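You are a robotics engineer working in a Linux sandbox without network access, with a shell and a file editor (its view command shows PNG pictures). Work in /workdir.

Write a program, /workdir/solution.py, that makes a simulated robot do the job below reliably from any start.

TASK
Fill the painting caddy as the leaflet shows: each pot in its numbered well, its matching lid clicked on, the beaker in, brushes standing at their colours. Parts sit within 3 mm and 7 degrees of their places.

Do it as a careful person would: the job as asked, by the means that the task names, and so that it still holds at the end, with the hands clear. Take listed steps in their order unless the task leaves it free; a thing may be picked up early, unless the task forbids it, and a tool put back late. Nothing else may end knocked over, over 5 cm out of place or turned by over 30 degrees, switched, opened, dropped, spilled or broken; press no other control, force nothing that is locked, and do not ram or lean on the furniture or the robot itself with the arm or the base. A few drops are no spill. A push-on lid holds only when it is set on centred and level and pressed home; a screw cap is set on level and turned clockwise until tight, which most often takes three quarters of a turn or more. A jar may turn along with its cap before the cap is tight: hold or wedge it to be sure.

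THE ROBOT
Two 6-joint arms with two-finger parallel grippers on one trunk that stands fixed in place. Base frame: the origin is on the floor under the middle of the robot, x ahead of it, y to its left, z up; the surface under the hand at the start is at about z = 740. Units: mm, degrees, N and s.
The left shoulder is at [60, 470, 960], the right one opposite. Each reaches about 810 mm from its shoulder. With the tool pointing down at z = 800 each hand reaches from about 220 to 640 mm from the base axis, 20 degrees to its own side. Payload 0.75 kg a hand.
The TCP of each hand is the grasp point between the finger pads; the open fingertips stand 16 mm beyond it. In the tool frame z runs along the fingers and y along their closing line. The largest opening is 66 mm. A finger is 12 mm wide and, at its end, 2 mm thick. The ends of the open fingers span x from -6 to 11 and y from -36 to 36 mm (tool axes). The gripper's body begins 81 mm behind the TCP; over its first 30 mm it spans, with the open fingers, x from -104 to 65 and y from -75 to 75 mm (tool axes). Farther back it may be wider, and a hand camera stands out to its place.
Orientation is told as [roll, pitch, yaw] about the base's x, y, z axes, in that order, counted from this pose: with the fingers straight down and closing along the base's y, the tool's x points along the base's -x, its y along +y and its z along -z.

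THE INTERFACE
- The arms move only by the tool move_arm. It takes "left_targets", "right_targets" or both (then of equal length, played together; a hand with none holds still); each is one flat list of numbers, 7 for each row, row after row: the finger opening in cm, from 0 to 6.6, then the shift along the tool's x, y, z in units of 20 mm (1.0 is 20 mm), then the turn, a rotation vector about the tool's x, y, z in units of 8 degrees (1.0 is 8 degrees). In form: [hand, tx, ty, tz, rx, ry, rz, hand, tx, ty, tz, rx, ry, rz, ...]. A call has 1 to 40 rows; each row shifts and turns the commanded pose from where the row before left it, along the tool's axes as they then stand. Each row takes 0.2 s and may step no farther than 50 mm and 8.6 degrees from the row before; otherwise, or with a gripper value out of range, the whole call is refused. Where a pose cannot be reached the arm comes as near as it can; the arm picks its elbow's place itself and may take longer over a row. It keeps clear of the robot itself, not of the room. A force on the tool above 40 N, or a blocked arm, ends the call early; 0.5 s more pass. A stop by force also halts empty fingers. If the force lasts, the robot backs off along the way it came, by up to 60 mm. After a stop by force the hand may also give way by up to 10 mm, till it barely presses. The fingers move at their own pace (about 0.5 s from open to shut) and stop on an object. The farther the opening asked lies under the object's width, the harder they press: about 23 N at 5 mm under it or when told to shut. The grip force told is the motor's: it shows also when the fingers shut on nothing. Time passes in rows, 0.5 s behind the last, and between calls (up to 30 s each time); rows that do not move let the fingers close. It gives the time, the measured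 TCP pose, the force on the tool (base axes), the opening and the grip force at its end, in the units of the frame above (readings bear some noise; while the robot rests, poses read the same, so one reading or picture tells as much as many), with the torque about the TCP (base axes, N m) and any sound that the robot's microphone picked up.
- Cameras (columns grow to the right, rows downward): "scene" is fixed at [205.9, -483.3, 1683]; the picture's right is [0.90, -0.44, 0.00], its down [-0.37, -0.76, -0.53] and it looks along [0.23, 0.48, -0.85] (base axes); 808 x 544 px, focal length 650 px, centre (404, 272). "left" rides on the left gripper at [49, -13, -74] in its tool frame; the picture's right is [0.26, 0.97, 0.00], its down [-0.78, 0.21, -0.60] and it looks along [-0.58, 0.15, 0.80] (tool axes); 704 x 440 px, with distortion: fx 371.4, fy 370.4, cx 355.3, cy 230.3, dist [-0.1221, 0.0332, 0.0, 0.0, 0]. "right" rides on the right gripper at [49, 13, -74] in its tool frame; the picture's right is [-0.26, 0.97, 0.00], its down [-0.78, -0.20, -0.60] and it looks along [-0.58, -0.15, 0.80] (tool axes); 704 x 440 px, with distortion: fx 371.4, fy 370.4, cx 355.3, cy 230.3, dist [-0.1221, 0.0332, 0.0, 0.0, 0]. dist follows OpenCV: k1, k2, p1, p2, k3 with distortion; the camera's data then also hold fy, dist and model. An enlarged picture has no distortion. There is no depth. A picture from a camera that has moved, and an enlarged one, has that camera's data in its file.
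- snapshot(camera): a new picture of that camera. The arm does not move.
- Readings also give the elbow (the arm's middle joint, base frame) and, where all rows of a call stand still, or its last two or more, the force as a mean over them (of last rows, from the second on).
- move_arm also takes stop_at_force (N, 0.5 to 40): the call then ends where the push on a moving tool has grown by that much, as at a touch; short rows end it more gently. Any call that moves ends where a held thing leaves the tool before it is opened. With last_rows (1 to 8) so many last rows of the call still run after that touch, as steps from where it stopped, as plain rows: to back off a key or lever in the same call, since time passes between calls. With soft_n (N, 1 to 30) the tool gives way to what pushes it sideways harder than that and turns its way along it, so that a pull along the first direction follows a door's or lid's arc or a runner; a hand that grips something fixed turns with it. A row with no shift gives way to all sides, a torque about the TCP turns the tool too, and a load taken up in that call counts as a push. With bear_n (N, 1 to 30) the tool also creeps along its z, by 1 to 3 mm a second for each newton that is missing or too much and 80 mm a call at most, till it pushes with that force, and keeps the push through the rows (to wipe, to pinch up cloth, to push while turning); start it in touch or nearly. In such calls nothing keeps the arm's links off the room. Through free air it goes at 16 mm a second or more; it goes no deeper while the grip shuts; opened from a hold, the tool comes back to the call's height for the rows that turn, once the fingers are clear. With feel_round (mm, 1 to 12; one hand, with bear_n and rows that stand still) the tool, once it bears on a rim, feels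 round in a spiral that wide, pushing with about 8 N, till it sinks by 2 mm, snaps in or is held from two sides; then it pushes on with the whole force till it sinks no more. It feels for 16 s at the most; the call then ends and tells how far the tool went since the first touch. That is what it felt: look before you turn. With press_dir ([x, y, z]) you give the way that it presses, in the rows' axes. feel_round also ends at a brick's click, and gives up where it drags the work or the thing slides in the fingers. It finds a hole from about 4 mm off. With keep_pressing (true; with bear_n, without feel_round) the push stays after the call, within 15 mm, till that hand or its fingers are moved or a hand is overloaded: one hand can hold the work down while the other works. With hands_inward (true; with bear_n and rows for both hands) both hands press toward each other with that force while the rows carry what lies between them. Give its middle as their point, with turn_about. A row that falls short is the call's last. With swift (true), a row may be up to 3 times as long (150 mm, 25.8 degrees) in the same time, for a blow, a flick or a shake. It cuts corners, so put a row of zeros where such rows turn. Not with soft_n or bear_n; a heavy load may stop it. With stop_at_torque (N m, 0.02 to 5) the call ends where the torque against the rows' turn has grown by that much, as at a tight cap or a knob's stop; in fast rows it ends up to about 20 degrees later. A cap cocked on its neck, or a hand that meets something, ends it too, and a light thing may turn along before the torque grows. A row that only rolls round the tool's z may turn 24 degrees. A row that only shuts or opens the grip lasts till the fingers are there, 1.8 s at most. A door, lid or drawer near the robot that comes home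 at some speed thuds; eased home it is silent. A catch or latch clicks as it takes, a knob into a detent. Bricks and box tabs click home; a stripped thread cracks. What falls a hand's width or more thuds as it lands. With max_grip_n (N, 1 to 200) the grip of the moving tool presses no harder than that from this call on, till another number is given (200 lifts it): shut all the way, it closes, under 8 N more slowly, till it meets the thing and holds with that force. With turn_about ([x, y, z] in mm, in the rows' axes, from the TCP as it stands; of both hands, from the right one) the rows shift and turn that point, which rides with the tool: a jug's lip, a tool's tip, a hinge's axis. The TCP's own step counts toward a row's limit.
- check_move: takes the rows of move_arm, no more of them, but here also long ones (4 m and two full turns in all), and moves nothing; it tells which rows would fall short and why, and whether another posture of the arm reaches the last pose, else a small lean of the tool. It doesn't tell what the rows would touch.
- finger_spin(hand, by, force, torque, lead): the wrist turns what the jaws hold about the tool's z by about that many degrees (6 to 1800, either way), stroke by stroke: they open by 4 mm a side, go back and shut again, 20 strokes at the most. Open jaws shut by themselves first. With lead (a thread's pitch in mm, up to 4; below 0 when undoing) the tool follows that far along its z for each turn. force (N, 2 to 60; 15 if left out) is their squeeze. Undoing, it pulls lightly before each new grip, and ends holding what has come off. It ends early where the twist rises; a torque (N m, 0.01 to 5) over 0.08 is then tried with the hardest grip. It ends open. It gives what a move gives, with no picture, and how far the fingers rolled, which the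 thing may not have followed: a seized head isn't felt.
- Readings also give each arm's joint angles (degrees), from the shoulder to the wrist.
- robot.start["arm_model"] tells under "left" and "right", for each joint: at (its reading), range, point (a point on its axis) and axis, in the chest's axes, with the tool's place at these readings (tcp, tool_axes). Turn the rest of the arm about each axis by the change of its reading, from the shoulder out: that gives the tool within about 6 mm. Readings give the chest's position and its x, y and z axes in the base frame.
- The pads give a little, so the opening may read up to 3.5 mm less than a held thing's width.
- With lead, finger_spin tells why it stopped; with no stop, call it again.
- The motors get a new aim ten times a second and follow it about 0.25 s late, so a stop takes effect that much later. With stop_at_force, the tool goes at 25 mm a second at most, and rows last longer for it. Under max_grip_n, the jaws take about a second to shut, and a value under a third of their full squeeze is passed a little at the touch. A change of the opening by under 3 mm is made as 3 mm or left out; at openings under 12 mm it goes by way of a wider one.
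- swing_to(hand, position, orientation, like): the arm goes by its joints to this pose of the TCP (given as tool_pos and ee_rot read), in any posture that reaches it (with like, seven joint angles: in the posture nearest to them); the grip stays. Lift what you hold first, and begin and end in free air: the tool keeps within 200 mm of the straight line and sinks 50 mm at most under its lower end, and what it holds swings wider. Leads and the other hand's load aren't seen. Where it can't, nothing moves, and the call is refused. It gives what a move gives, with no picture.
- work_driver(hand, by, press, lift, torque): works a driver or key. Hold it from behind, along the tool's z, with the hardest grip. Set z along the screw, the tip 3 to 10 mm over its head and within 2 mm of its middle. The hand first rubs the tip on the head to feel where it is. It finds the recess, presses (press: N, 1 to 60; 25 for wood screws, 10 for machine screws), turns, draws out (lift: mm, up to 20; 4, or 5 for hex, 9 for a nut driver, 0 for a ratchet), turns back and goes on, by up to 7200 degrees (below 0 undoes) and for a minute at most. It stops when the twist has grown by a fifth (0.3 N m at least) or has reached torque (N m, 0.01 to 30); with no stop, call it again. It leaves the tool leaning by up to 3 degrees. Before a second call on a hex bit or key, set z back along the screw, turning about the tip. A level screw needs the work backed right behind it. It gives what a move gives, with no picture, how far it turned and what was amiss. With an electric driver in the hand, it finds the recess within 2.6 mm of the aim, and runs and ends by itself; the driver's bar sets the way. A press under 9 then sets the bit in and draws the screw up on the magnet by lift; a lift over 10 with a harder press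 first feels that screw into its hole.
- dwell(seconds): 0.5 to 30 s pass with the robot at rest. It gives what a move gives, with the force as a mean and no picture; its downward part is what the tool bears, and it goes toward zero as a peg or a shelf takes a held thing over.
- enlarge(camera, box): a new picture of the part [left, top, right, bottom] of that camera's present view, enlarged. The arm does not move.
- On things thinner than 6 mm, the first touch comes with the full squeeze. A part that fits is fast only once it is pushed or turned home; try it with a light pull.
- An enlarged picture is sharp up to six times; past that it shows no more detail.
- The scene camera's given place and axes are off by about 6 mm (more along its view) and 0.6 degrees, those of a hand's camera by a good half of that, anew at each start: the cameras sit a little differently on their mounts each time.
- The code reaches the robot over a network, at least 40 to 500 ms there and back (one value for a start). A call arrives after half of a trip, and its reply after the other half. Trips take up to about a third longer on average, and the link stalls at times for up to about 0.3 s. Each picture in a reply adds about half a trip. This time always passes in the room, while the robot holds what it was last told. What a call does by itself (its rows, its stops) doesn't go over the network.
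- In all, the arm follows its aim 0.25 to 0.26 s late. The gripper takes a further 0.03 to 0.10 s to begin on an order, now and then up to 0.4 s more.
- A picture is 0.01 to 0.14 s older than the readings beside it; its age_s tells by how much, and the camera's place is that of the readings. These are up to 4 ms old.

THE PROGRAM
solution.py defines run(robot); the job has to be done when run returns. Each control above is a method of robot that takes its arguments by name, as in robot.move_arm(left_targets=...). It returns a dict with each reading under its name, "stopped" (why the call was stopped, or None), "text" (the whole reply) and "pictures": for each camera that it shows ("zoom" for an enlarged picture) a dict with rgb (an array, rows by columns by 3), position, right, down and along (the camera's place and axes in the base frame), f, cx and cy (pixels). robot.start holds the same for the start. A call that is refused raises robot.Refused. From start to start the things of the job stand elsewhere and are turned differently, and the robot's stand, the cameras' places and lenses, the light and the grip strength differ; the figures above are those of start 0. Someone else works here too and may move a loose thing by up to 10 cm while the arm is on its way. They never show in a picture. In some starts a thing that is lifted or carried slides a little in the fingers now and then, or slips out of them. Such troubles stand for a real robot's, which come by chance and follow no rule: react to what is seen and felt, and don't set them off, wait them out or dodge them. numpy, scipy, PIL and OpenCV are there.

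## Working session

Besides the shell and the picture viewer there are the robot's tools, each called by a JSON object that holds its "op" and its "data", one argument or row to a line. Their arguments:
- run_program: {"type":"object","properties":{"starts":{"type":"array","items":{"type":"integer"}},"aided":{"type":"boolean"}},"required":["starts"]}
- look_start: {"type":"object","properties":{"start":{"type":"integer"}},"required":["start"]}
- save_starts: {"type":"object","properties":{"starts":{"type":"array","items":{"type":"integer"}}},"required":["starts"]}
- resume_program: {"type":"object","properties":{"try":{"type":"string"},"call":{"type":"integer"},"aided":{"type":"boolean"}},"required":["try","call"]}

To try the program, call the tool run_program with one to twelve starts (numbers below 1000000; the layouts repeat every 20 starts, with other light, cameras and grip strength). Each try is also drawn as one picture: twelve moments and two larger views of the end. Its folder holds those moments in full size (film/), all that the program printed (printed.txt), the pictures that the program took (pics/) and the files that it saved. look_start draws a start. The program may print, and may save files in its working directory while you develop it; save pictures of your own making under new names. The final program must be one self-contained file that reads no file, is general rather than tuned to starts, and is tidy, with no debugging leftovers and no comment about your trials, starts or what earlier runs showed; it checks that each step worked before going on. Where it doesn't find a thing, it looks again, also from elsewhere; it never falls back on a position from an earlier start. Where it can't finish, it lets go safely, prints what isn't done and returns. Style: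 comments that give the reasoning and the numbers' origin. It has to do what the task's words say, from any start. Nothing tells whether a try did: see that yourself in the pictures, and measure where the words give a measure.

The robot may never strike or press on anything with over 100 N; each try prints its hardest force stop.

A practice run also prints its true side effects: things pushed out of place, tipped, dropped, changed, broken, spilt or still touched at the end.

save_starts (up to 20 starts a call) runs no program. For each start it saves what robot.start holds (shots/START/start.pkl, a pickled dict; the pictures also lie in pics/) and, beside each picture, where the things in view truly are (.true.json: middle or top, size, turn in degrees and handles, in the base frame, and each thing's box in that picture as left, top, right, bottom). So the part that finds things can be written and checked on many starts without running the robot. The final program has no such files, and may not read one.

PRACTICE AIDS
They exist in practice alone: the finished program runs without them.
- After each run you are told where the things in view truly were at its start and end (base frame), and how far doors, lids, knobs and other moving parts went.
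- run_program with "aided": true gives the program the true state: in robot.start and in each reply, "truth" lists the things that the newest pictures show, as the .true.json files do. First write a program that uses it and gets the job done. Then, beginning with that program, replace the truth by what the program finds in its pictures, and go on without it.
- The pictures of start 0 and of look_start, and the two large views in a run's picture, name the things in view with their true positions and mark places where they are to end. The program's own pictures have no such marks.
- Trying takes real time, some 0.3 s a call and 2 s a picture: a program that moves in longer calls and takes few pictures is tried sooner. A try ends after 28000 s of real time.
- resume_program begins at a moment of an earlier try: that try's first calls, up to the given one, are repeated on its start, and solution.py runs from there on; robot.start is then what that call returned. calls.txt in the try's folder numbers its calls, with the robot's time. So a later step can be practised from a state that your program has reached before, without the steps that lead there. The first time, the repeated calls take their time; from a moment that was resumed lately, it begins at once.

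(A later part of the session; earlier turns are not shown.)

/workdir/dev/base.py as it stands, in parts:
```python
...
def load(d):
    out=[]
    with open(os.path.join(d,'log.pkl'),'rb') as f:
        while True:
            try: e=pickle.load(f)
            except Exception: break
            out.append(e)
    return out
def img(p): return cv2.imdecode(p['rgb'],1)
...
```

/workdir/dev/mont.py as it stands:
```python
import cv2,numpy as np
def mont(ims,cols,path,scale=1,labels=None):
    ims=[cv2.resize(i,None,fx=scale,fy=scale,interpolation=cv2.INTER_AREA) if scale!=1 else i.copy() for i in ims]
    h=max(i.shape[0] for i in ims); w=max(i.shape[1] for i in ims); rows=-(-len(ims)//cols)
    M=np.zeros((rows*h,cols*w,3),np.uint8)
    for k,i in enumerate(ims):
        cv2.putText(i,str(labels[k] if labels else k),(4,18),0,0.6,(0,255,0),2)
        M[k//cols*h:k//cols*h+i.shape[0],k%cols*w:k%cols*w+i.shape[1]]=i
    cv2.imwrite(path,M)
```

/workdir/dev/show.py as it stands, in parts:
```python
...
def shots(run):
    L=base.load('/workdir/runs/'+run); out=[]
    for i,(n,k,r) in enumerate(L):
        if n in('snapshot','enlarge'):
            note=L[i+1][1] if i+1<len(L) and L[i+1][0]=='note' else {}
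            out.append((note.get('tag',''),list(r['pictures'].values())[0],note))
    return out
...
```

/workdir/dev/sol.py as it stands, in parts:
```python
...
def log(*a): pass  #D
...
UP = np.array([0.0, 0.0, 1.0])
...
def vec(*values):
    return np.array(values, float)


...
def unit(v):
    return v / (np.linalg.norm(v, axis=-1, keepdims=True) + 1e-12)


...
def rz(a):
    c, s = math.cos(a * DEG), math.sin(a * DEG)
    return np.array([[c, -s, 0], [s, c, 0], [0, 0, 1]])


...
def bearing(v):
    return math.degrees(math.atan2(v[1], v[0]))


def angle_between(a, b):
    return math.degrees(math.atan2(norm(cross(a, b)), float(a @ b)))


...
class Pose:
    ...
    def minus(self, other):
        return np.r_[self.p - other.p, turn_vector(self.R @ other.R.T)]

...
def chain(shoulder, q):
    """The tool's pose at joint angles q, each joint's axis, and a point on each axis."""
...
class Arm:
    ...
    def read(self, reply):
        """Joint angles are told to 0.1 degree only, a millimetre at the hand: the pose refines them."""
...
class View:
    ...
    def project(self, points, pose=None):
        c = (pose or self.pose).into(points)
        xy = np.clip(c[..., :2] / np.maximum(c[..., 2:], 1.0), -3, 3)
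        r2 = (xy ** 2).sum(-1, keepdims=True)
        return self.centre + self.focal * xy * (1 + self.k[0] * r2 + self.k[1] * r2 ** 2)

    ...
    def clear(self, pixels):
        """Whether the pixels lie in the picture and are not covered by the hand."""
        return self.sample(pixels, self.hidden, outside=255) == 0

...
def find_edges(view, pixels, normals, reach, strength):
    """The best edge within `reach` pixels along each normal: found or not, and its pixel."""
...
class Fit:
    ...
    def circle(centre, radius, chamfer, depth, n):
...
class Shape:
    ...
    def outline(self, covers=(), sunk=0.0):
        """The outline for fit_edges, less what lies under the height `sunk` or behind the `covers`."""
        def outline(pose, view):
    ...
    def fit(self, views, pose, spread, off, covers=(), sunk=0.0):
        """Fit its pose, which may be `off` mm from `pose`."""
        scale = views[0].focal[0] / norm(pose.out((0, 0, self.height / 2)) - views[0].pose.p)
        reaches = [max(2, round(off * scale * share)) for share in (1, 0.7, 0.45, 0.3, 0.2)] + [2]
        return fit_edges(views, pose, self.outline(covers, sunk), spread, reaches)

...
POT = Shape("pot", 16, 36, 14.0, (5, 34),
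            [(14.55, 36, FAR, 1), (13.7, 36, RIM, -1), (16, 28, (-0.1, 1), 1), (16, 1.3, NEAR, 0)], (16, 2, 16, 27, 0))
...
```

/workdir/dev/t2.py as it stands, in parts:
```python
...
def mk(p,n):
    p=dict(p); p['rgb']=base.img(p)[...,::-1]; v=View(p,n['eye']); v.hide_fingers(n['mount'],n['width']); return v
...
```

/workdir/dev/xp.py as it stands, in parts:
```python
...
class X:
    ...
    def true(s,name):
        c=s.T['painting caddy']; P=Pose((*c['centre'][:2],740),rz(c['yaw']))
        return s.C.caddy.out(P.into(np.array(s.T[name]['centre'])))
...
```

```bash
cd /workdir; cat src/70_cell.py; cat dev/e9.py dev/dbg.py
```

```text
# ---------------------------------------------------------------- looking and moving about

class Cell:
    """The robot and what it knows of the table."""

    def __init__(self, robot):
        self.robot = robot
        self.left, self.right = self.arms = [Arm(robot, "left"), Arm(robot, "right")]
        self.calibration = Calibration(self.arms)
        self.caddy = None
        self.rack = {}          # a box round each brush's slot
        self.parked = set()
        self.survey_views = itertools.cycle([(370, -5), (300, 12), (420, 5)])       # distance and lean
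        self.pots = [Thing(POT, paint, well - WELL_DEPTH * UP) for paint, well in zip(PAINTS, WELLS)]
        self.lids = [Thing(LID, pot.colour, pot.place + 28 * UP) for pot in self.pots]      # on the pot's shoulder
        self.beaker = Thing(BEAKER, "white", BEAKER_WELL - WELL_DEPTH * UP)
        self.brushes = [Thing(BRUSH, colour, hole - HOLE_DEPTH * UP) for colour, hole in zip(HANDLES, HOLES)]
        self.things = self.pots + self.lids + [self.beaker] + self.brushes                  # the leaflet's order

    # ---- what is where

    def cylinders(self, without=(), caddy=None):
        """What stands on the table and in the caddy, as (foot, radius, height)."""
        standing = []
        for thing in self.things:
            if thing in without or any(arm.held is thing for arm in self.arms):
                continue
            if thing.placed:
                standing.append(((caddy or self.caddy).out(thing.place), thing.shape.radius, thing.shape.height))
            elif thing.pose and thing.shape is not BRUSH:
                standing.append((thing.pose.p, thing.shape.radius, thing.shape.height))
        return standing

    def room(self, without=(), rack=True):
        boxes = (caddy_boxes(self.caddy) if self.caddy else []) + (list(self.rack.values()) if rack else [])
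        for brush in self.brushes:
            if brush.pose and not brush.placed and brush not in without and self.right.held is not brush:
                frame = Pose(brush.pose.p, rz(bearing(brush.pose.axis)))
                boxes.append((frame, vec(0, -7, 0), vec(160, 7, 7)))
        return Room(self.cylinders(without), boxes)

    # ---- moving

    def travel(self, arm, goal, opening=None, step=40.0, beside=False):
        """Go to a posture through free air. The other arm makes room unless it works `beside`."""
        other = self.arms[arm is self.left]
        if not beside and other not in self.parked:
            self.park(other)
        self.parked.discard(arm)
        for tries_left in (2, 1, 0):
            try:
                return arm.follow(self.route(arm, goal, step), opening)
            except Stall:
                if not tries_left:
                    raise

    def route(self, arm, goal, step):
        """The lowest way to a posture that keeps the hand and its load 14 mm clear, else the clearest."""
        points = hand_points(arm, arm.width if arm.held else OPEN)
        if arm.held:
            points = np.vstack([points, arm.hold.out(body_points(arm.held.shape))])
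        room, best, enough = self.room(), (-math.inf, []), 14
        if norm(arm.tool(goal).p - arm.tool().p) < 60:      # a short way need be no clearer than its ends
            enough = min(enough, *(room.gap_along(arm, [q], points) - 1 for q in (arm.q, goal)))
        for height in (0, 800, 820, 840, 860, 885, 910, 950, 1000, 1050):
            stops = [arm.q, arm.raised(arm.q, height), arm.raised(goal, height), goal]
            legs = [arm.sweep(a, b, step) if abs(a - b).max() > 0.01 else [] for a, b in zip(stops, stops[1:])]
            gap = room.gap_along(arm, stops[1:2] + legs[1], points)
            if gap > best[0]:
                best = (gap, legs[0] + legs[1] + legs[2])
            if gap >= enough:
                break
        return best[1] or [goal]

    def park(self, arm):
        """Above the arm's own corner of the table, out of the other one's way."""
        if arm not in self.parked:
            self.travel(arm, arm.posture(vec(330, -430 * arm.sign, 960), 10), beside=True)
            self.parked.add(arm)

    # ---- looking

    def look(self, arm):
        view = View(self.robot.snapshot(camera=arm.side)["pictures"][arm.side], arm.eye())
        view.hide_fingers(arm.mount, arm.width)
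        view.balance(arm.casts)
        mark(self, arm)  #D
        return view

    def look_at(self, arm, point, distance, lean=0, roll=0, swing=0):
        """A picture with `point` just above the gap between the fingertips; from farther off or with more
        lean if need be."""
        room, hand = self.room(), hand_points(arm, OPEN)
        if arm.held:
            hand = np.vstack([hand, arm.hold.out(body_points(arm.held.shape))])
        for more, lean in itertools.product(range(0, 200, 25), range(lean, 75, 3)):
            q = arm.posture(point, lean, arm.mount.out(unit(vec(0, -0.25, 1)) * (distance + more)), swing, roll)
            if arm.spare(q) > 3.5 and arm.tool(q).p[2] > TABLE + 105 and room.gap_along(arm, [q], hand) > 20:
                self.travel(arm, q, None if arm.held else OPEN)
                view = self.look(arm)
                if arm.held:
                    view.hide((arm.tool() * arm.hold).out(body_points(arm.held.shape)), margin=10)
                return view
        raise Trouble("no view of that place is within reach")

    def outline(self, pose, view):
        return caddy_outline(pose, view, self.cylinders(caddy=pose))

    def match_caddy(self, view):
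        fit = fit_edges([view], self.caddy, self.outline, (2, 2, 1, 0.3, 0.3, 0.4), (10, 7, 5, 3, 2))
        log("  caddy_in", fit.agree, fit.visible, fit.pose.minus(self.caddy))  #D
        return fit

    def caddy_in(self, view):
        """The caddy's pose as this very picture has it, if it stands where it did; else None. What is
        measured against it is free of the arm's errors."""
        fit = self.match_caddy(view)
        return fit.pose if fit.agree > 25 and fit.share > 0.7 else None

    def find_caddy(self, view, near, doubt):
        """Fit the caddy where it is expected, else search for it; None if it is not in the picture."""
        fit = fit_edges([view], near, self.outline, (10, 10, 10, 3, 3, 3), (14, 10, 6, 4, 3, 2))
        if fit.share < 0.75:
            fit = search_caddy(view, near, doubt, self.outline)
        log("caddy", fit.agree, fit.visible, fit.pose.minus(near))  #D
        # Of a full caddy few edges show; then nearly all of them have to agree.
        return fit if fit.agree > 60 and fit.share > (0.65 if fit.agree > 100 else 0.85) else None

    def calibrate(self):
        """Each camera looks at its own fingers, and then at the caddy with every joint in a new place."""
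        for arm in self.arms:
            self.park(arm)
        for arm in self.arms:
            for _ in range(3):
                view = View(self.robot.snapshot(camera=arm.side)["pictures"][arm.side], arm.mount)
                fit = fit_edges([view], Pose(), finger_outline(arm.width), (4, 4, 4, 0.2, 0.2, 0.2),
                                (40, 30, 20, 10, 5, 3))
                log("fingers", fit.agree, fit.visible)  #D
                if fit.share > 0.8:
                    self.calibration.add_fingers(arm, fit)
                    break
                self.look_at(arm, vec(450, -300 * arm.sign, TABLE), 300)
            if not self.caddy:
                self.discover_caddy(arm)
            sights = 0
            for lean, roll, distance in ((5, 0, 380), (-5, 0, 260), (35, -70, 330), (45, 140, 330), (30, 0, 230)):
                view = self.look_at(arm, self.caddy.out((40 * arm.sign, 0, PLATE[2])), distance, lean, roll * arm.sign)
                fit = self.find_caddy(view, self.caddy, 4)
                if fit:
                    self.calibration.add_caddy(arm, view, fit)
                    self.caddy = self.calibration.caddy
                    sights += 1
            if sights < 3:
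                raise Trouble(f"the {arm.side} camera has not seen the caddy well enough")
        log(self.calibration.x)  #D

    def discover_caddy(self, arm):
        """Search the middle of the table, and then to either side of it."""
        for x, y in ((560, 60), (560, 220), (560, -100), (430, 60)):
            near = Pose((x, y, TABLE), rz(-90))
            view = self.look_at(arm, near.out((-40, 0, PLATE[2])), 400, 15)
            fit = self.find_caddy(view, near, 4)
            if fit:
                self.calibration.caddy_moved(fit.pose)
                self.calibration.add_caddy(arm, view, fit)
                self.caddy = self.calibration.caddy
                return
        raise Trouble("the caddy is not to be seen")

    def refind_caddy(self, arm, near):
        """Measure the caddy's place afresh, after it has been moved."""
        for lean, distance in ((10, 330), (30, 400), (0, 420)):
            view = self.look_at(arm, near.out((20 * arm.sign, 0, PLATE[2])), distance, lean)
            fit = self.find_caddy(view, near, 0)
            if fit:
                self.calibration.caddy_moved(fit.pose)
                self.calibration.add_caddy(arm, view, fit)
                self.caddy = self.calibration.caddy
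                return
        raise Trouble("the caddy is not to be seen")

    def read_dots(self):
        """Give each brush the hole behind the dot of its colour, and put them in order from the left."""
        for distance, lean in ((260, 10), (330, 25), (220, 30)):
            view = self.look_at(self.right, self.caddy.out(DOTS[1]), distance, lean)
            caddy = self.caddy_in(view)
            if caddy:
                dots = [view.colours(caddy.out(dot + 3 * ring(8)))[0] for dot in DOTS]
                colours = [handle_of(np.median(dot, 0)) if len(dot) else None for dot in dots]
                log("dots", colours, [hue_saturation_value(np.median(dot, 0)) for dot in dots])  #D
                if set(colours) == set(HANDLES):
                    for brush, colour in zip(self.brushes, colours):
                        brush.colour = colour
                    return
        raise Trouble("the dots at the brush holes cannot be read")

    def notice(self, view, things, centre, half):
        """Note where those of the things are that the picture shows near `centre`; give them."""
        sights = []
        for shape in {thing.shape for thing in things} - {BRUSH}:
            for colour, fit in spot_round(view, shape, centre, half):
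                sights += [(thing, fit) for thing in things if (thing.shape, thing.colour) == (shape, colour)]
        brushes = [thing for thing in things if thing.shape is BRUSH]
        if brushes and view.pose.p[1] < 150:
            for colour, fit in spot_brushes(view, centre + brushes[0].lies_at * UP, half):
                sights += [(brush, fit) for brush in brushes if brush.colour == colour]
        noticed = []
        for thing, fit in sorted(sights, key=lambda sight: -sight[1].share):
            top = fit.pose.out((0, 0, 0 if thing.shape is BRUSH else thing.shape.height))
            sight = view.pose.p - top
            over_plate = self.caddy.into(top + sight * max(0, TABLE + PLATE[2] - top[2]) / sight[2])
            # A well is a circle too, and at a shallow angle so is many a thing.
            if thing in noticed or (abs(over_plate[:2]) < PLATE[:2]).all() or unit(sight)[2] < 0.42:
                continue
            same = thing.pose and norm(fit.pose.p - thing.pose.p) < 12
            if not thing.pose or (norm(sight) < thing.seen_from if same else fit.share > thing.match - 0.03):
                log("  seen", thing, fit.pose.p, fit.agree, fit.visible, round(norm(sight)), "" if not thing.pose else fit.pose.p - thing.pose.p)  #D
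                for other in self.loose():
                    if other.shape is thing.shape and other.pose and norm(other.pose.p - fit.pose.p) < 12:
                        other.pose = None       # it has been moved, or mistaken for this one
                thing.pose, thing.seen_from, thing.match = fit.pose, norm(sight), fit.share
                if thing in self.rack:
                    racked = Room([], self.rack.values()).gap(fit.pose.out([(0, 0, 70)]) - 20 * UP, table=False) < 0
                    thing.lies_at = RACK_HEIGHT if racked else BRUSH.radius
            noticed.append(thing)
        for lid, pot in itertools.product(self.lids, self.pots):
            # From straight above and in a glare, a pot can pass for a lid.
            if lid.pose and pot.pose and not pot.placed and norm(lid.pose.p - pot.pose.p) < 26:
                lid.pose = None
        return noticed

    def loose(self):
        return [thing for thing in self.things if not thing.placed and all(arm.held is not thing for arm in self.arms)]

    def survey(self, wanted=None):
        """Look over the table: from a few places, and from more while a wanted thing is missing."""
        usual = [(self.left, p) for p in ((390, 470), (600, 470), (610, 280), (400, 240))] + \
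                [(self.right, p) for p in ((400, -60), (610, -140), (590, -350), (380, -330))]
        more = [(self.right, p) for p in ((480, -230), (470, -470), (700, -250), (320, -180), (520, -40))] + \
               [(self.left, p) for p in ((500, 360), (490, 570), (700, 380), (650, 150), (320, 350), (350, 80))]
        distance, lean = next(self.survey_views)
        for n, (arm, (x, y)) in enumerate(usual + more):
            missing = [thing for thing in wanted or self.loose() if not thing.pose]
            if not missing and (wanted or n >= len(usual)):
                break
            view = self.look_at(arm, vec(x, y, TABLE), distance, lean)
            self.notice(view, self.loose(), vec(x + 50, y, TABLE), 270)
        for brush in self.brushes:
            if brush.pose and brush not in self.rack:
                # The rack reaches 22 mm to either side of each brush, from 12 to 133 mm along it.
                self.rack[brush] = (Pose(brush.pose.p, rz(bearing(brush.pose.axis))), vec(10, -24, 0), vec(135, 24, 3))
import dbg,sol,traceback,time
def run(robot):
    robot=dbg.wrap(robot); sol.dump=dbg.dump
    try: sol.run(robot); sol.log('cpu',time.process_time())
    except Exception: sol.log('FAILED',traceback.format_exc())
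"""wraps the solution for practice runs: log file, recorder, state dumps"""
import sol,base,pickle,time,traceback,numpy as np
np.set_printoptions(precision=2,suppress=True,linewidth=200)
def wrap(robot):
    robot=base.Rec(robot); F=open('log.txt','w'); t0=time.process_time()
    sol.log=lambda *a: print('[%d]'%robot.n,*a,file=F,flush=True)
    def mark(job,arm,**k):
        import sys
        f=sys._getframe(2); tag=f.f_code.co_name if f.f_code.co_name!='look_at' else f.f_back.f_code.co_name
        robot.note(tag='%d %s'%(robot.n,tag),side=arm.side,eye=arm.eye(),tool=arm.tool(),mount=arm.mount,width=arm.width,caddy=job.caddy,hold=arm.hold if arm.held else None,**k)
    sol.mark=mark
    return robot
def dump(job,name):
    r=job.robot; job.robot=None
    for a in job.arms: a.robot=None
    pickle.dump((r.n,job),open(name+'.job','wb')); job.robot=r
    for a in job.arms: a.robot=r
    sol.log('DUMP',name)
def restore(path,robot):
    n,job=pickle.load(open(path,'rb')); job.robot=robot
    for a in job.arms: a.robot=robot
    g={s.name:s for s in(sol.POT,sol.LID,sol.BEAKER,sol.BRUSH)}
    for t in job.things: t.shape=g[t.shape.name]
    return job
```

```bash
cd /workdir/dev; cat > t30.py <<'E'
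from t2 import *
import sys
from mont import mont
run=sys.argv[1]; S={int(t.split()[0]):(p,n) for t,p,n in show.shots(run) if t}
ims=[];L=[]
for k in map(int,sys.argv[2].split(',')):
    p,n=S[k]; v=mk(p,n); e=n['tool']*n['hold']
    f=POT.fit([v],e,(3,3,3,3,3,.01),1.2)
    print(k,f.agree,f.visible,f.pose.minus(e),'hold',n['hold'].p,n['hold'].axis, 'world axis',f.pose.axis)
    z=5; im=cv2.resize(base.img(p),None,fx=z,fy=z,interpolation=cv2.INTER_CUBIC)
    P,T,st=POT.outline()(f.pose,v); px=v.project(P); nr=unit(v.project(P+.1*T)-px)[:,::-1]*(1,-1)
    found,at=find_edges(v,px,nr,2,st); ok=found&(abs(((at-px)*nr).sum(1))<1); cl=v.clear(px)
    for q,o,c in zip(px,ok,cl):
        if c: cv2.circle(im,(int((q[0]*z+(z-1)/2)*8),int((q[1]*z+(z-1)/2)*8)),20,(0,255,0) if o else (255,0,0),-1,cv2.LINE_AA,3)
    ims.append(im[60*z:250*z,295*z:455*z]); L.append(str(k))
mont(ims,3,'/workdir/tmp/m.png',.6,L)
E
python3 t30.py 036_start3030 158,167,184,257,278,326
```

```text
158 64 85 [ 0.14 -0.26  0.3  -0.55 -0.16  0.  ] hold [21.16 -0.   32.16] [-0.65  0.   -0.76] world axis [0.   0.01 1.  ]
167 61 86 [-1.14  0.37  0.13  0.78  2.05  0.  ] hold [20.81 -0.24 32.07] [-0.64  0.01 -0.77] world axis [ 0.03 -0.01  1.  ]
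184 37 86 [-0.77  0.2  -0.36 -0.33  2.52  0.  ] hold [22.17 -0.13 30.43] [-0.69 -0.   -0.73] world axis [0.05 0.   1.  ]
257 48 91 [-0.86 -0.06  0.01 -0.04 -1.22  0.  ] hold [23.66  0.   28.66] [-0.76 -0.   -0.64] world axis [-0.01 -0.01  1.  ]
278 49 90 [-0.3  -0.16 -0.08 -0.04 -0.7   0.  ] hold [22.83  0.   29.51] [-0.76 -0.   -0.65] world axis [-0.   -0.02  1.  ]
326 77 83 [ 0.74 -0.38 -0.58 -0.51 -0.54  0.  ] hold [12.52 -0.   35.97] [-0.34  0.   -0.94] world axis [-0.01  0.01  1.  ]
```

View /workdir/tmp/m.png

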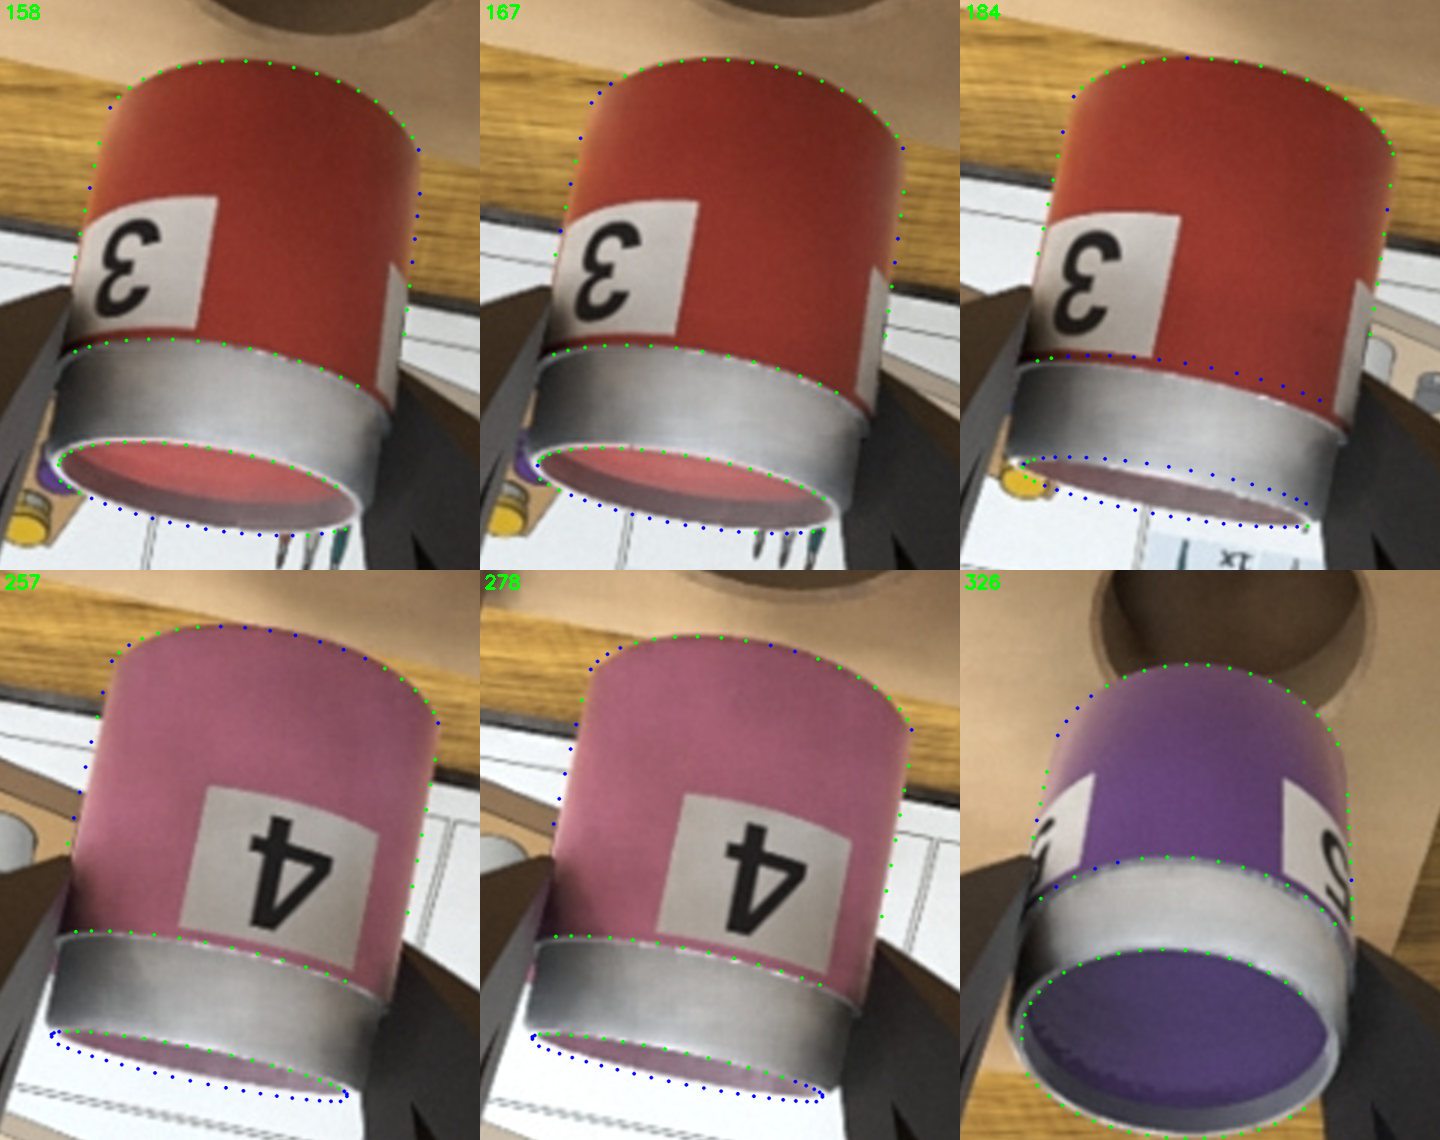

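```bash
cd /workdir/dev; cat > t31.py <<'E'
import glob,re,numpy as np,math,sys
from sol import *
np.set_printoptions(precision=2,suppress=True,linewidth=200)
def nums(s): return [float(x) for x in re.findall(r'-?\d+\.?\d*',s)]
R=[]
for d in sorted(glob.glob('../runs/03[2-6]_*')):
    try: L=open(d+'/log.txt').read().splitlines()
    except: continue
    cur=None
    for i,l in enumerate(L):
        m=re.match(r'\[(\d+)\] fetch (\w+) (pot|beaker|lid) \[(.*?)\] \[(.*?)\]',l)
        if m:
            q=np.array(nums(m[5])); t=chain(vec(60,470,960),q)[0]; cur=dict(run=d[-13:],name=m[2]+' '+m[3],kind=m[3],lean=angle_between(t.axis,-UP),b=bearing(t.axis),q=q,tries=[]); R.append(cur)
        elif 'TROUBLE' in l or '=====' in l: cur=None
        elif cur and ' ready ' in l: cur['tries'].append([np.array(nums(l.split('ready')[1]))])
        elif cur and ' pushed ' in l and cur['tries']: cur['tries'][-1].append(np.array(nums(l.split('pushed')[1])[:4]))
for kind in('pot','beaker','lid'):
  for lo,hi in((0,16),(16,24),(24,30),(30,36),(36,42),(42,60)):
    S=[r for r in R if r['kind']==kind and lo<=r['lean']<hi and r['tries']]
    if not S: continue
    T=[(r,t) for r in S for t in r['tries'] if len(t)>1]
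    first=np.array([rz(-r['b'])@t[1][1:] for r,t in T]); last=np.array([rz(-r['b'])@t[-1][1:] for r,t in T])
    rim=first[:,2]>(3.5 if kind!='lid' else 4.5)
    print(kind,lo,hi,len(S),'tries',len(T),'rim',rim.sum(),'first ok',first[~rim].mean(0),first[~rim].std(0),'last',last[~rim].mean(0),'rim',first[rim].mean(0) if rim.any() else '')
for r in R:
    if len(r['tries'])>1 or any(len(t)>1 and t[1][3]>3.5 for t in r['tries']):
        print(r['run'],r['name'],round(r['lean']),r['q'],[[tuple((rz(-r['b'])@x[-3:]).round(1).tolist()) for x in t[:2]+t[-1:]] for t in r['tries']])
E
python3 t31.py
```

```text
pot 0 16 33 tries 33 rim 2 first ok [-0.46 -0.02 -0.77] [0.35 0.29 0.86] last [-0.25 -0.    0.13] rim [1.02 0.23 4.98]
pot 16 24 94 tries 98 rim 9 first ok [-0.46 -0.02 -1.03] [0.43 0.31 0.94] last [-0.11 -0.04  0.25] rim [1.1  0.24 5.7 ]
pot 24 30 61 tries 65 rim 9 first ok [-0.42  0.04 -1.18] [0.44 0.32 1.1 ] last [-0.06  0.04  0.31] rim [ 1.8  -0.06  5.7 ]
pot 30 36 53 tries 61 rim 20 first ok [-0.5   0.04 -1.14] [0.64 0.36 1.23] last [-0.07  0.05  0.36] rim [1.22 0.28 5.35]
pot 36 42 34 tries 48 rim 14 first ok [-0.86 -0.03 -1.66] [0.36 0.42 1.56] last [-0.16  0.06  0.4 ] rim [ 1.88 -0.33  6.46]
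pot 42 60 14 tries 19 rim 7 first ok [-1.08  0.06 -1.86] [0.51 0.33 1.65] last [-0.4  -0.03  0.25] rim [ 0.86 -0.23  5.49]
beaker 24 30 3 tries 3 rim 0 first ok [-0.99  0.11 -2.04] [0.79 0.3  1.61] last [-0.37 -0.08  0.8 ] rim 
beaker 30 36 5 tries 6 rim 1 first ok [-0.62  0.04 -1.49] [0.26 0.41 1.03] last [-0.01 -0.32  0.2 ] rim [ 3.93 -0.68  6.94]
beaker 36 42 16 tries 16 rim 0 first ok [-0.74 -0.12 -2.17] [0.57 0.35 1.41] last [ 0.05 -0.02  0.64] rim 
beaker 42 60 13 tries 13 rim 0 first ok [-0.78 -0.17 -1.94] [0.88 0.29 1.42] last [0.22 0.01 0.78] rim 
lid 0 16 25 tries 25 rim 0 first ok [ 0.24 -0.05  0.83] [0.47 0.37 0.38] last [ 0.29  0.04 -0.74] rim 
lid 16 24 99 tries 99 rim 0 first ok [0.15 0.09 1.  ] [0.6  0.4  0.36] last [-0.    0.21 -1.08] rim 
lid 24 30 65 tries 69 rim 2 first ok [ 0.06 -0.04  0.97] [0.62 0.41 0.37] last [-0.16  0.12 -1.32] rim [ 1.57 -0.09  6.4 ]
lid 30 36 64 tries 64 rim 0 first ok [0.39 0.06 1.03] [0.6  0.46 0.34] last [-0.13  0.17 -1.68] rim 
lid 36 42 24 tries 24 rim 0 first ok [0.27 0.1  1.17] [0.59 0.58 0.22] last [-0.06  0.23 -0.5 ] rim 
lid 42 60 17 tries 17 rim 0 first ok [0.37 0.22 1.31] [0.4  0.36 0.28] last [-0.11  0.26 -0.83] rim 
032_start1078 red pot 32 [-31.14  54.69  59.09 -15.87  36.54  28.17] [[(0.2, 0.0, -0.7), (1.0, 0.1, 4.8), (-0.5, -0.2, 0.3)]]
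032_start1078 green pot 20 [-37.94  49.21  66.3    0.    44.49   0.  ] [[(-0.0, 0.0, -0.1), (0.6, -0.3, 0.5), (0.9, -0.2, 3.1)], [(0.2, -0.0, -0.8), (1.5, 0.5, 6.6), (1.5, 0.5, 6.6)], [(0.2, -0.5, 0.6), (-1.2, 0.2, -1.0), (-0.9, 0.4, 0.8)]]
032_start3008 orange pot 32 [-30.09  53.79  60.88  16.22  35.68 -28.62] [[(2.3, -0.4, 3.3), (-0.6, -0.0, 3.6), (-0.6, 0.9, 0.5)]]
032_start3009 orange pot 36 [-28.4   53.35  63.49   0.    27.16  -0.  ] [[(0.3, -0.2, 1.2), (0.7, -0.3, 5.0), (1.0, -0.1, 4.9)], [(-0.4, -0.8, -0.9), (2.1, 0.0, 5.9), (2.5, -0.1, 5.8)], [(-0.4, -0.3, -1.1), (-0.8, -0.1, 0.8), (-0.4, -0.2, 0.3)]]
032_start3009 pink pot 40 [-37.82  55.51  60.97  -0.    23.52   0.  ] [[(0.6, -0.6, 0.8), (0.4, -0.0, 5.4), (0.4, -0.1, 5.4)], [(0.4, -0.3, -0.7), (-0.4, -0.4, 0.3), (-0.6, -0.6, 0.7)], [(0.3, 0.2, 1.1), (-1.0, -0.3, -2.5), (-0.0, -0.5, 0.5)]]
032_start3011 orange pot 22 [-28.95  51.32  62.61   0.    44.07   0.  ] [[(0.9, -1.4, 1.0), (1.9, 0.4, 6.2), (-0.7, 0.1, 0.4)]]
032_start3011 red pot 28 [-32.79  55.91  55.2    0.    40.89   0.  ] [[(-2.7, -0.9, -2.1), (2.1, 0.3, 6.0), (-0.6, -0.3, -0.0)]]
032_start3013 pink pot 42 [-52.31  62.62  47.4   23.9   31.74 -34.67] [[(-0.1, 0.4, 0.6), (0.9, -0.5, 5.2), (0.9, -0.3, 5.1)], [(-0.5, 0.3, -0.2), (-1.4, 0.7, -1.8), (-0.3, 0.1, 0.5)]]
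032_start3013 black pot 30 [-48.73  53.75  60.21 -14.28  38.1   26.8 ] [[(-0.3, 0.1, -0.8), (0.8, 0.4, 5.0), (-1.0, 0.0, 0.4)]]
032_start3014 orange pot 36 [-30.42  55.17  59.78  20.27  32.07 -32.31] [[(0.0, -0.2, 1.3), (0.4, 0.4, 5.1), (-1.0, 0.2, 0.6)]]
032_start3014 red pot 40 [-35.18  57.76  56.35  24.4   29.62 -35.91] [[(0.4, 0.3, -2.3), (2.4, -0.8, 6.7), (2.4, -0.8, 6.7)], [(2.1, -0.5, 2.8), (-0.5, 0.1, 0.4), (-0.6, -0.1, 0.9)]]
032_start3014 black pot 24 [-36.37  57.65  50.5   -9.1   49.16  21.69] [[(0.1, 0.2, 1.1), (1.0, 0.4, 5.3), (0.2, 0.6, 0.2)]]
032_start3016 pink pot 40 [-31.15  60.66  50.46 -35.98  40.81  58.5 ] [[(0.2, 0.0, -0.5), (0.6, 1.1, 6.4), (0.6, 1.1, 6.4)], [(-0.3, -0.1, 0.7), (-0.4, -0.1, -0.8), (0.2, 0.7, 1.7)]]
032_start3016 black pot 22 [-38.49  52.07  61.12  -8.76  46.02  21.95] [[(0.2, 0.0, -1.0), (0.5, 0.5, 4.6), (-0.3, 0.2, 0.1)]]
032_start3017 yellow pot 22 [-24.87  48.71  67.8    0.    41.49  -0.  ] [[(-0.1, -0.2, 0.8), (0.7, 0.4, 4.9), (-0.3, -0.1, 0.1)]]
032_start3017 pink pot 40 [-33.59  62.21  47.28 -21.38  33.85  32.33] [[(-1.1, 0.6, -0.4), (1.5, 0.6, 6.0), (1.4, 0.6, 5.9)], [(0.1, 0.2, 0.5), (-1.3, 0.5, -3.5), (-0.2, 0.3, 0.4)]]
032_start3017 purple pot 16 [-29.83  41.42  80.75   6.68  42.65 -20.91] [[(0.1, 0.2, -0.7), (1.3, 0.0, 9.0), (1.3, 0.0, 9.0)], [(-0.4, 0.4, -0.7), (-0.3, 0.5, -0.2), (0.3, 0.0, 0.6)]]
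032_start3017 green pot 24 [-37.15  49.06  67.65   0.    39.28  -0.  ] [[(0.4, 0.2, 0.8), (1.5, -0.1, 6.2), (0.8, 0.4, 5.0)], [(-1.4, 0.1, -2.1), (0.6, 0.1, 5.0), (0.3, 0.1, 0.7)]]
033_start3018 orange pot 18 [-29.98  55.49  53.37   0.    53.14  -0.  ] [[(-0.5, -0.2, 0.8), (1.1, -0.1, 4.8), (-0.4, -0.1, 0.1)]]
033_start3019 red pot 42 [-39.27  60.47  51.8   39.7   39.09 -62.05] [[(0.2, 0.2, -0.2), (0.9, -0.9, 5.5), (0.7, -0.5, 5.1)], [(-0.6, -0.3, -0.1), (-1.3, -0.0, -1.8), (-0.4, -0.8, 0.2)]]
033_start3020 orange pot 22 [-25.2   50.45  64.33  -9.02  44.45  22.33] [[(-0.3, -0.0, -1.1), (0.8, 0.7, 4.8), (0.2, -0.0, -0.1)]]
033_start3020 red pot 28 [-29.14  53.16  60.73 -12.74  39.94  25.44] [[(-0.4, 0.0, -0.0), (2.3, 0.7, 6.7), (2.3, 0.7, 6.7)], [(-0.2, -0.3, -0.5), (-0.6, -0.0, -1.5), (0.4, 0.2, 0.4)]]
033_start3021 yellow pot 24 [-24.48  50.83  64.14   0.    41.03   0.  ] [[(-0.9, 1.1, -1.6), (0.8, 0.1, 4.5), (-0.3, -0.0, -0.2)]]
033_start3022 pink pot 34 [-32.24  61.13  46.86 -26.71  46.52  49.86] [[(-0.2, 0.1, 0.1), (0.3, 0.2, 4.8), (0.1, -0.4, -0.1)]]
033_start3023 pink pot 40 [-32.46  63.03  45.64 -20.93  34.62  31.77] [[(0.3, 0.1, 0.1), (1.3, 0.1, 6.2), (1.4, -0.0, 5.9)], [(-0.2, -0.1, 0.3), (0.7, -0.0, 5.1), (0.5, 0.2, 4.9)], [(-0.1, -0.4, 0.2), (-1.4, -0.6, -1.5), (-0.1, 0.0, 0.4)]]
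033_start3024 orange pot 32 [-26.56  51.28  65.96 -17.35  33.24  30.02] [[(-0.7, 0.4, 0.1), (0.7, 0.8, 5.0), (-0.6, 0.2, 0.1)]]
033_start3024 red pot 30 [-31.33  57.99  51.68 -13.02  42.25  25.11] [[(-0.4, -0.2, 0.5), (0.6, 0.5, 4.9), (0.1, 0.1, 0.3)]]
033_start3024 pink pot 34 [-35.16  63.42  42.24 -14.71  42.6   25.93] [[(-1.6, 0.5, -1.5), (4.3, 1.1, 7.2), (4.3, 1.1, 7.2)], [(0.2, 0.5, -1.7), (0.3, 0.6, 0.6), (0.2, -0.0, 0.4)]]
033_start3024 purple pot 16 [-25.43  42.9   77.87  -6.49  44.05  20.64] [[(-0.6, 0.0, -0.2), (1.3, 0.3, 5.8), (-0.6, -0.2, 0.1)]]
033_start3026 orange pot 34 [-29.36  55.96  57.33  17.44  35.29 -29.49] [[(0.2, 0.4, 0.6), (1.0, -0.2, 4.4), (-0.1, -0.4, 0.4)]]
033_start3026 pink pot 42 [-38.58  62.59  47.48  23.93  31.7  -34.7 ] [[(0.0, 0.1, 0.4), (0.4, 0.1, 4.9), (-0.2, 0.4, 0.0)]]
033_start3028 orange pot 38 [-30.67  51.18  68.84  26.63  25.89 -39.09] [[(0.1, -0.1, 1.0), (0.9, -0.1, 5.2), (1.1, -0.0, 5.1)], [(-0.2, -0.1, -0.7), (-1.1, 0.3, -2.1), (0.2, -0.1, 0.3)]]
036_start3029 pink pot 42 [-37.84  54.85  63.34   0.    19.81   0.  ] [[(0.2, -0.1, 1.3), (0.5, -0.1, 4.9), (0.9, -0.0, 4.8)], [(-0.3, 0.6, 0.2), (-0.9, -0.0, -1.8), (0.1, -0.5, 0.5)]]
036_start3029 black pot 24 [-41.59  50.07  65.65  10.44  41.72 -23.66] [[(-0.4, 0.2, -0.4), (1.0, -0.6, 5.0), (0.9, -0.4, 4.6)], [(0.2, -0.1, -0.4), (-0.9, -0.4, -1.6), (0.2, -0.3, 0.7)]]
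036_start3030 yellow pot 34 [-22.62  53.57  62.16  -0.    30.27   0.  ] [[(0.0, 0.2, 0.0), (1.1, 0.7, 5.5), (-0.8, -0.1, 0.3)]]
036_start3030 red pot 40 [-35.32  58.52  54.81  23.82  30.33 -35.24] [[(0.5, -0.2, -0.2), (1.1, -0.4, 5.7), (1.4, -0.5, 5.3)], [(0.3, 0.1, 1.0), (2.3, 0.1, 7.1), (2.3, 0.1, 7.1)], [(0.1, 0.3, -0.8), (2.6, -0.6, 6.8), (2.6, -0.6, 6.8)], [(0.1, -0.3, 0.6), (3.9, -0.6, 9.0), (3.9, -0.6, 9.0)]]
036_start3030 red pot 40 [-35.32  58.52  54.81  23.82  30.33 -35.24] [[(0.1, -0.5, -0.3), (1.6, -0.5, 6.4), (1.6, -0.5, 6.4)], [(0.0, -0.1, -1.1), (-1.2, -0.2, -2.4), (0.1, -0.3, 1.0)]]
036_start3030 pink pot 50 [-40.36  60.05  57.06  46.18  20.51 -56.97] [[(0.1, 0.2, 0.6), (0.6, -0.0, 5.5), (-0.0, -0.2, 0.5)]]
036_start3031 blue pot 16 [-32.07  45.23  73.29  -6.23  46.28  20.25] [[(0.1, -0.3, 1.1), (0.7, 0.2, 4.2), (-0.5, -0.4, -0.2)]]
036_start3032 pink pot 32 [-35.78  60.27  47.83 -13.99  42.    25.7 ] [[(0.1, 0.1, 0.7), (0.9, 0.1, 5.1), (0.8, 0.2, 4.9)], [(-0.2, -0.0, -0.3), (2.1, 0.3, 6.4), (2.1, 0.3, 6.4)], [(-0.8, -0.5, -1.1), (1.1, 0.1, 5.1), (0.1, 0.0, 0.4)]]
036_start3032 white beaker 34 [-47.41  51.09  60.56   0.    34.35   0.  ] [[(-2.0, 1.1, -1.6), (3.9, -0.7, 6.9), (3.9, -0.7, 6.9)], [(-0.1, 0.1, -0.9), (-1.0, -0.1, -2.6), (-0.3, -0.7, 0.2)]]
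036_start3033 red pot 32 [-40.16  60.08  48.22 -14.05  41.81  25.78] [[(0.0, 0.3, 1.6), (4.3, 0.8, 7.3), (4.3, 0.8, 7.3)], [(-0.5, 0.3, -0.3), (-0.9, -0.4, 0.7), (-0.8, -0.3, 0.8)]]
036_start3033 black pot 30 [-50.3   54.9   57.92   0.    37.18   0.  ] [[(-1.1, -1.5, -0.7), (1.4, 0.4, 6.1), (0.9, 0.2, 5.4)], [(-1.3, -0.2, -1.3), (-0.0, 0.0, -1.9), (1.1, 0.0, 2.0)]]
036_start3034 pink pot 42 [-39.43  62.73  47.17  23.81  31.86 -34.56] [[(0.2, 0.2, -0.8), (3.8, -2.6, 7.1), (3.8, -2.6, 7.1)], [(-0.2, 0.1, 1.2), (3.4, -0.9, 7.3), (3.4, -0.9, 7.3)], [(-0.4, -0.1, 0.1), (-0.2, 0.6, -0.5), (-0.3, 0.6, 0.3)]]
036_start3035 red pot 28 [-33.23  50.25  66.59   0.    35.17   0.  ] [[(-1.5, 0.2, -0.3), (2.4, -0.1, 4.7), (-0.2, 0.2, -0.5)]]
036_start3035 black pot 28 [-41.24  48.32  70.44   0.    33.24   0.  ] [[(-0.3, -0.1, -0.9), (2.6, -0.6, 6.5), (2.6, -0.6, 6.5)], [(0.1, 0.4, 0.4), (0.3, 0.8, -0.3), (-0.1, -0.1, 0.3)]]
036_start3035 red lid 24 [-33.23  51.5   60.64  -0.    43.86   0.  ] [[(0.5, -0.2, -0.3), (1.4, 0.2, 6.0), (1.4, 0.2, 6.0)], [(0.1, -0.4, 0.4), (0.7, -0.3, 0.5), (0.6, -0.3, -1.3)]]
036_start3035 blue lid 28 [-30.24  34.94  94.55 -20.15  25.06  34.49] [[(-0.1, -0.4, 0.5), (0.3, -0.2, 0.3), (-0.0, -0.4, -0.5)], [(-0.2, -0.5, 0.3), (0.4, -0.3, 0.8), (-0.3, -0.4, -0.1)], [(0.1, -0.0, -0.4), (1.7, -0.4, 6.8), (1.7, -0.4, 6.8)], [(0.1, -0.2, 0.1), (0.5, -0.3, 0.3), (-0.5, -0.5, -1.4)]]
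036_start3036 orange pot 32 [-31.76  51.42  65.69  17.29  33.37 -29.95] [[(-0.6, 0.2, 0.1), (0.8, -0.4, 5.2), (0.7, -0.3, 5.0)], [(-0.4, -0.4, -0.2), (-0.1, 0.1, -0.8), (0.0, 0.2, -0.5)]]
036_start3037 red pot 34 [-30.34  56.27  56.69 -17.29  35.61  29.31] [[(-1.1, -0.6, -2.2), (1.1, 0.2, 5.0), (0.0, 0.4, 0.5)]]
036_start3041 orange pot 30 [-26.25  53.71  60.31 -14.3   38.05  26.82] [[(0.3, 0.6, 0.1), (1.1, 0.0, 4.7), (-0.3, -0.2, -0.1)]]
036_start3041 green pot 26 [-36.57  49.5   67.4    0.    37.1    0.  ] [[(-0.2, -0.2, -1.2), (2.8, -1.1, 7.0), (2.8, -1.1, 7.0)], [(0.1, 0.2, -0.3), (-0.4, 0.2, 0.1), (0.6, 0.8, 1.3)]]
036_start3041 black pot 32 [-40.45  53.88  60.73   0.    33.39   0.  ] [[(0.2, -1.0, -0.8), (0.3, 0.5, 5.6), (0.0, -0.3, 0.7)]]
036_start3046 red pot 44 [-34.75  56.19  61.66  34.38  23.49 -45.95] [[(-0.3, 0.5, -0.5), (-0.3, 0.1, 6.2), (1.3, 0.1, 6.5)], [(0.4, 0.0, 0.1), (0.1, 0.2, 0.4), (-0.3, 0.2, 0.5)]]
036_start3046 pink pot 42 [-38.63  62.62  47.42  23.91  31.73 -34.68] [[(-0.5, 0.3, 0.4), (3.0, -0.3, 6.2), (2.3, -0.1, 5.6)], [(-0.5, 0.2, -0.4), (-1.6, 0.2, -2.1), (-0.7, -0.0, 0.4)]]
```

```bash
cd /workdir/dev; cat base.py; ls; cat ../solution.py; python3 - <<'E'
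import json
t=json.load(open('/workdir/shots/1000/pics/000_scene.true.json')) if __import__('os').path.exists('/workdir/shots/1000/pics/000_scene.true.json') else None
print(str(t)[:1500])
E
ls /workdir/shots/1000 /workdir/shots/1000/pics
```

```text
import numpy as np, pickle, time, os, cv2
from scipy.spatial.transform import Rotation as Rot
R0=np.diag([-1.,1,-1])
def rv(v): return Rot.from_rotvec(np.radians(v)).as_matrix()
def tov(R): return np.degrees(Rot.from_matrix(R).as_rotvec())
def Rz(a): return rv([0,0,a])
def Ry(a): return rv([0,a,0])
def Rx(a): return rv([a,0,0])
def from_rpy(e): return Rz(e[2])@Ry(e[1])@Rx(e[0])@R0
def to_rpy(R): return Rot.from_matrix(R@R0).as_euler('xyz',degrees=True)
def tool(heading,lean,roll=0): return Rz(heading)@Ry(-lean)@R0@Rz(roll)
SH={'left':np.array([60,470,960.]),'right':np.array([60,-470,960.])}
def heading(side,p): d=np.array(p[:2])-SH[side][:2]; return np.degrees(np.arctan2(d[1],d[0]))
class Rec:
    """records calls and replies"""
    def __init__(s,robot):
        s.r=robot; s.Refused=robot.Refused; s.start=robot.start; s.f=open('log.pkl','wb'); s.n=0
        s.put('start',{},robot.start)
    def put(s,name,kw,r):
        o=dict(r); 
        o['pictures']={c:{k:(cv2.imencode('.jpg',v[...,::-1],[1,97,cv2.IMWRITE_JPEG_SAMPLING_FACTOR,cv2.IMWRITE_JPEG_SAMPLING_FACTOR_444])[1] if k=='rgb' else v) for k,v in p.items()} for c,p in r.get('pictures',{}).items()}
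        pickle.dump((name,kw,o),s.f); s.f.flush()
    def note(s,**kw): pickle.dump(('note',kw,{'pictures':{}}),s.f); s.f.flush()
    def __getattr__(s,name):
        def call(**kw):
            r=getattr(s.r,name)(**kw); s.n+=1; s.put(name,kw,r); return r
        return call
def load(d):
    out=[]
    with open(os.path.join(d,'log.pkl'),'rb') as f:
        while True:
            try: e=pickle.load(f)
            except Exception: break
            out.append(e)
    return out
def img(p): return cv2.imdecode(p['rgb'],1)
class Arm:
    def __init__(s,robot,side):
        s.robot=robot; s.side=side; s.r=robot.start; s.grip=66
        s.p=s.pos()+[4,0,8]; s.R=R0.copy()
    def pos(s): return np.array(s.r[s.side+'_tool_pos'])
    def rot(s): return from_rpy(s.r[s.side+'_ee_rot'])
    def swing(s,p,R):
        s.r=s.robot.swing_to(hand=s.side,position=[float(x) for x in p],orientation=[float(x) for x in to_rpy(R)]); s.p=np.array(p,float); s.R=R
    def rows(s,p,R=None,step=40,turn=8,grip=None,hold=0):
        if R is None: R=s.R
        if grip is not None: s.grip=grip
        p=np.array(p,float); w=tov(s.R.T@R); d=p-s.p
        n=int(max(1,np.ceil(np.linalg.norm(d)/step),np.ceil(np.linalg.norm(w)/turn))); out=[]
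        for i in range(n):
            out+=[s.grip/10,*(s.R.T@d/n/20),*(w/n/8)]; s.R=s.R@rv(w/n)
        s.p=p; s.R=R
        return [float(x) for x in out+[s.grip/10,0,0,0,0,0,0]*hold]
    def send(s,rows,**kw):
        for i in range(0,len(rows),280):
            s.r=s.robot.move_arm(**{s.side+'_targets':rows[i:i+280]},**kw)
            if s.r['stopped']: print('STOP',s.r['stopped']); break
        return s.r
    def go(s,p,R=None,step=40,turn=8,grip=None,hold=1,**kw):
        r=s.send(s.rows(p,R,step,turn,grip,hold),**kw)
        if hasattr(s.robot,'note'): s.robot.note(side=s.side,cp=s.p.copy(),cR=s.R.copy())
        return r
    def snap(s): return s.robot.snapshot(camera=s.side)
__pycache__
a1.py
a10.py
a11.py
a12.py
a2.py
a3.py
a4.py
a5.py
a6.py
a7.py
a8.py
a9.py
base.py
build.py
c1.py
c10.py
c11.py
c12.py
c13.py
c2.py
c3.py
c4.py
c5.py
c6.py
c7.py
c8.py
c9.py
cam.py
dbg.py
e.py
e1.py
e10.py
e11.py
e12.py
e13.py
e14.py
e2.py
e3.py
e4.py
e5.py
e6.py
e7.py
e8.py
e9.py
ed.py
ends.py
fit0.py
kin.py
lint.py
mont.py
ov.py
p1.py
p2.py
p3.py
pl.py
pl.sh
sh2.py
show.py
sm.sh
sol.py
st1.py
st2.py
st3.py
st4.py
st5.py
t1.py
t10.py
t11.py
t12.py
t13.py
t14.py
t15.py
t16.py
t17.py
t18.py
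t19.py
t2.py
t20.py
t21.py
t22.py
t23.py
t3.py
t30.py
t31.py
t32.py
t33.py
t34.py
t4.py
t5.py
t6.py
t7.py
t8.py
t9.py
xp.py
import sys; sys.path.insert(0,'/workdir/dev'); from e9 import run
{'time_s': 0.0, 'things': [{'name': 'painting caddy', 'centre': [569.0, 119.0, 764.0], 'size': [320.0, 150.0, 48.0], 'yaw': -90.0, 'tilt': 0, 'foot_top_z': [740.0, 788.0], 'box': [401, 147, 513, 291]}, {'name': 'yellow paint pot', 'centre': [617.0, 434.0, 758.0], 'size': [32.0, 32.0, 36.0], 'yaw': -98.0, 'tilt': 0, 'foot_top_z': [740.0, 776.0], 'box': [437, 94, 452, 116]}, {'name': 'orange paint pot', 'centre': [412.0, 464.0, 758.0], 'size': [32.0, 32.0, 36.0], 'yaw': -72.0, 'tilt': 0, 'foot_top_z': [740.0, 776.0], 'box': [343, 95, 358, 117]}, {'name': 'red paint pot', 'centre': [606.0, 523.0, 758.0], 'size': [32.0, 32.0, 36.0], 'yaw': -56.0, 'tilt': 0, 'foot_top_z': [740.0, 776.0], 'box': [425, 70, 439, 92]}, {'name': 'pink paint pot', 'centre': [392.0, 295.0, 758.0], 'size': [32.0, 32.0, 36.0], 'yaw': -135.0, 'tilt': 0, 'foot_top_z': [740.0, 776.0], 'box': [342, 148, 358, 167]}, {'name': 'purple paint pot', 'centre': [503.0, 530.0, 758.0], 'size': [32.0, 32.0, 36.0], 'yaw': -95.0, 'tilt': 0, 'foot_top_z': [740.0, 776.0], 'box': [380, 73, 394, 94]}, {'name': 'blue paint pot', 'centre': [529.0, 384.0, 758.0], 'size': [32.0, 32.0, 36.0], 'yaw': -33.0, 'tilt': 0, 'foot_top_z': [740.0, 776.0], 'box': [401, 113, 416, 135]}, {'name': 'green paint pot', 'centre': [448.0, 395.0, 758.0], 'size': [32.0, 32.0, 36.0], 'yaw': -84.0, 'tilt': 0, 'foot_top_z': [740.0, 776.0], 'box': [363, 113, 378, 136]}, {'name': 'black paint pot', 'centre': [558.0, 326.0, 758.0], 'size': [32.0, 32.0, 36.0
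/workdir/shots/1000:
pics
start.pkl

/workdir/shots/1000/pics:
000_left.json
000_left.png
000_left.true.json
000_right.json
000_right.png
000_right.true.json
000_scene.json
000_scene.png
000_scene.true.json
```

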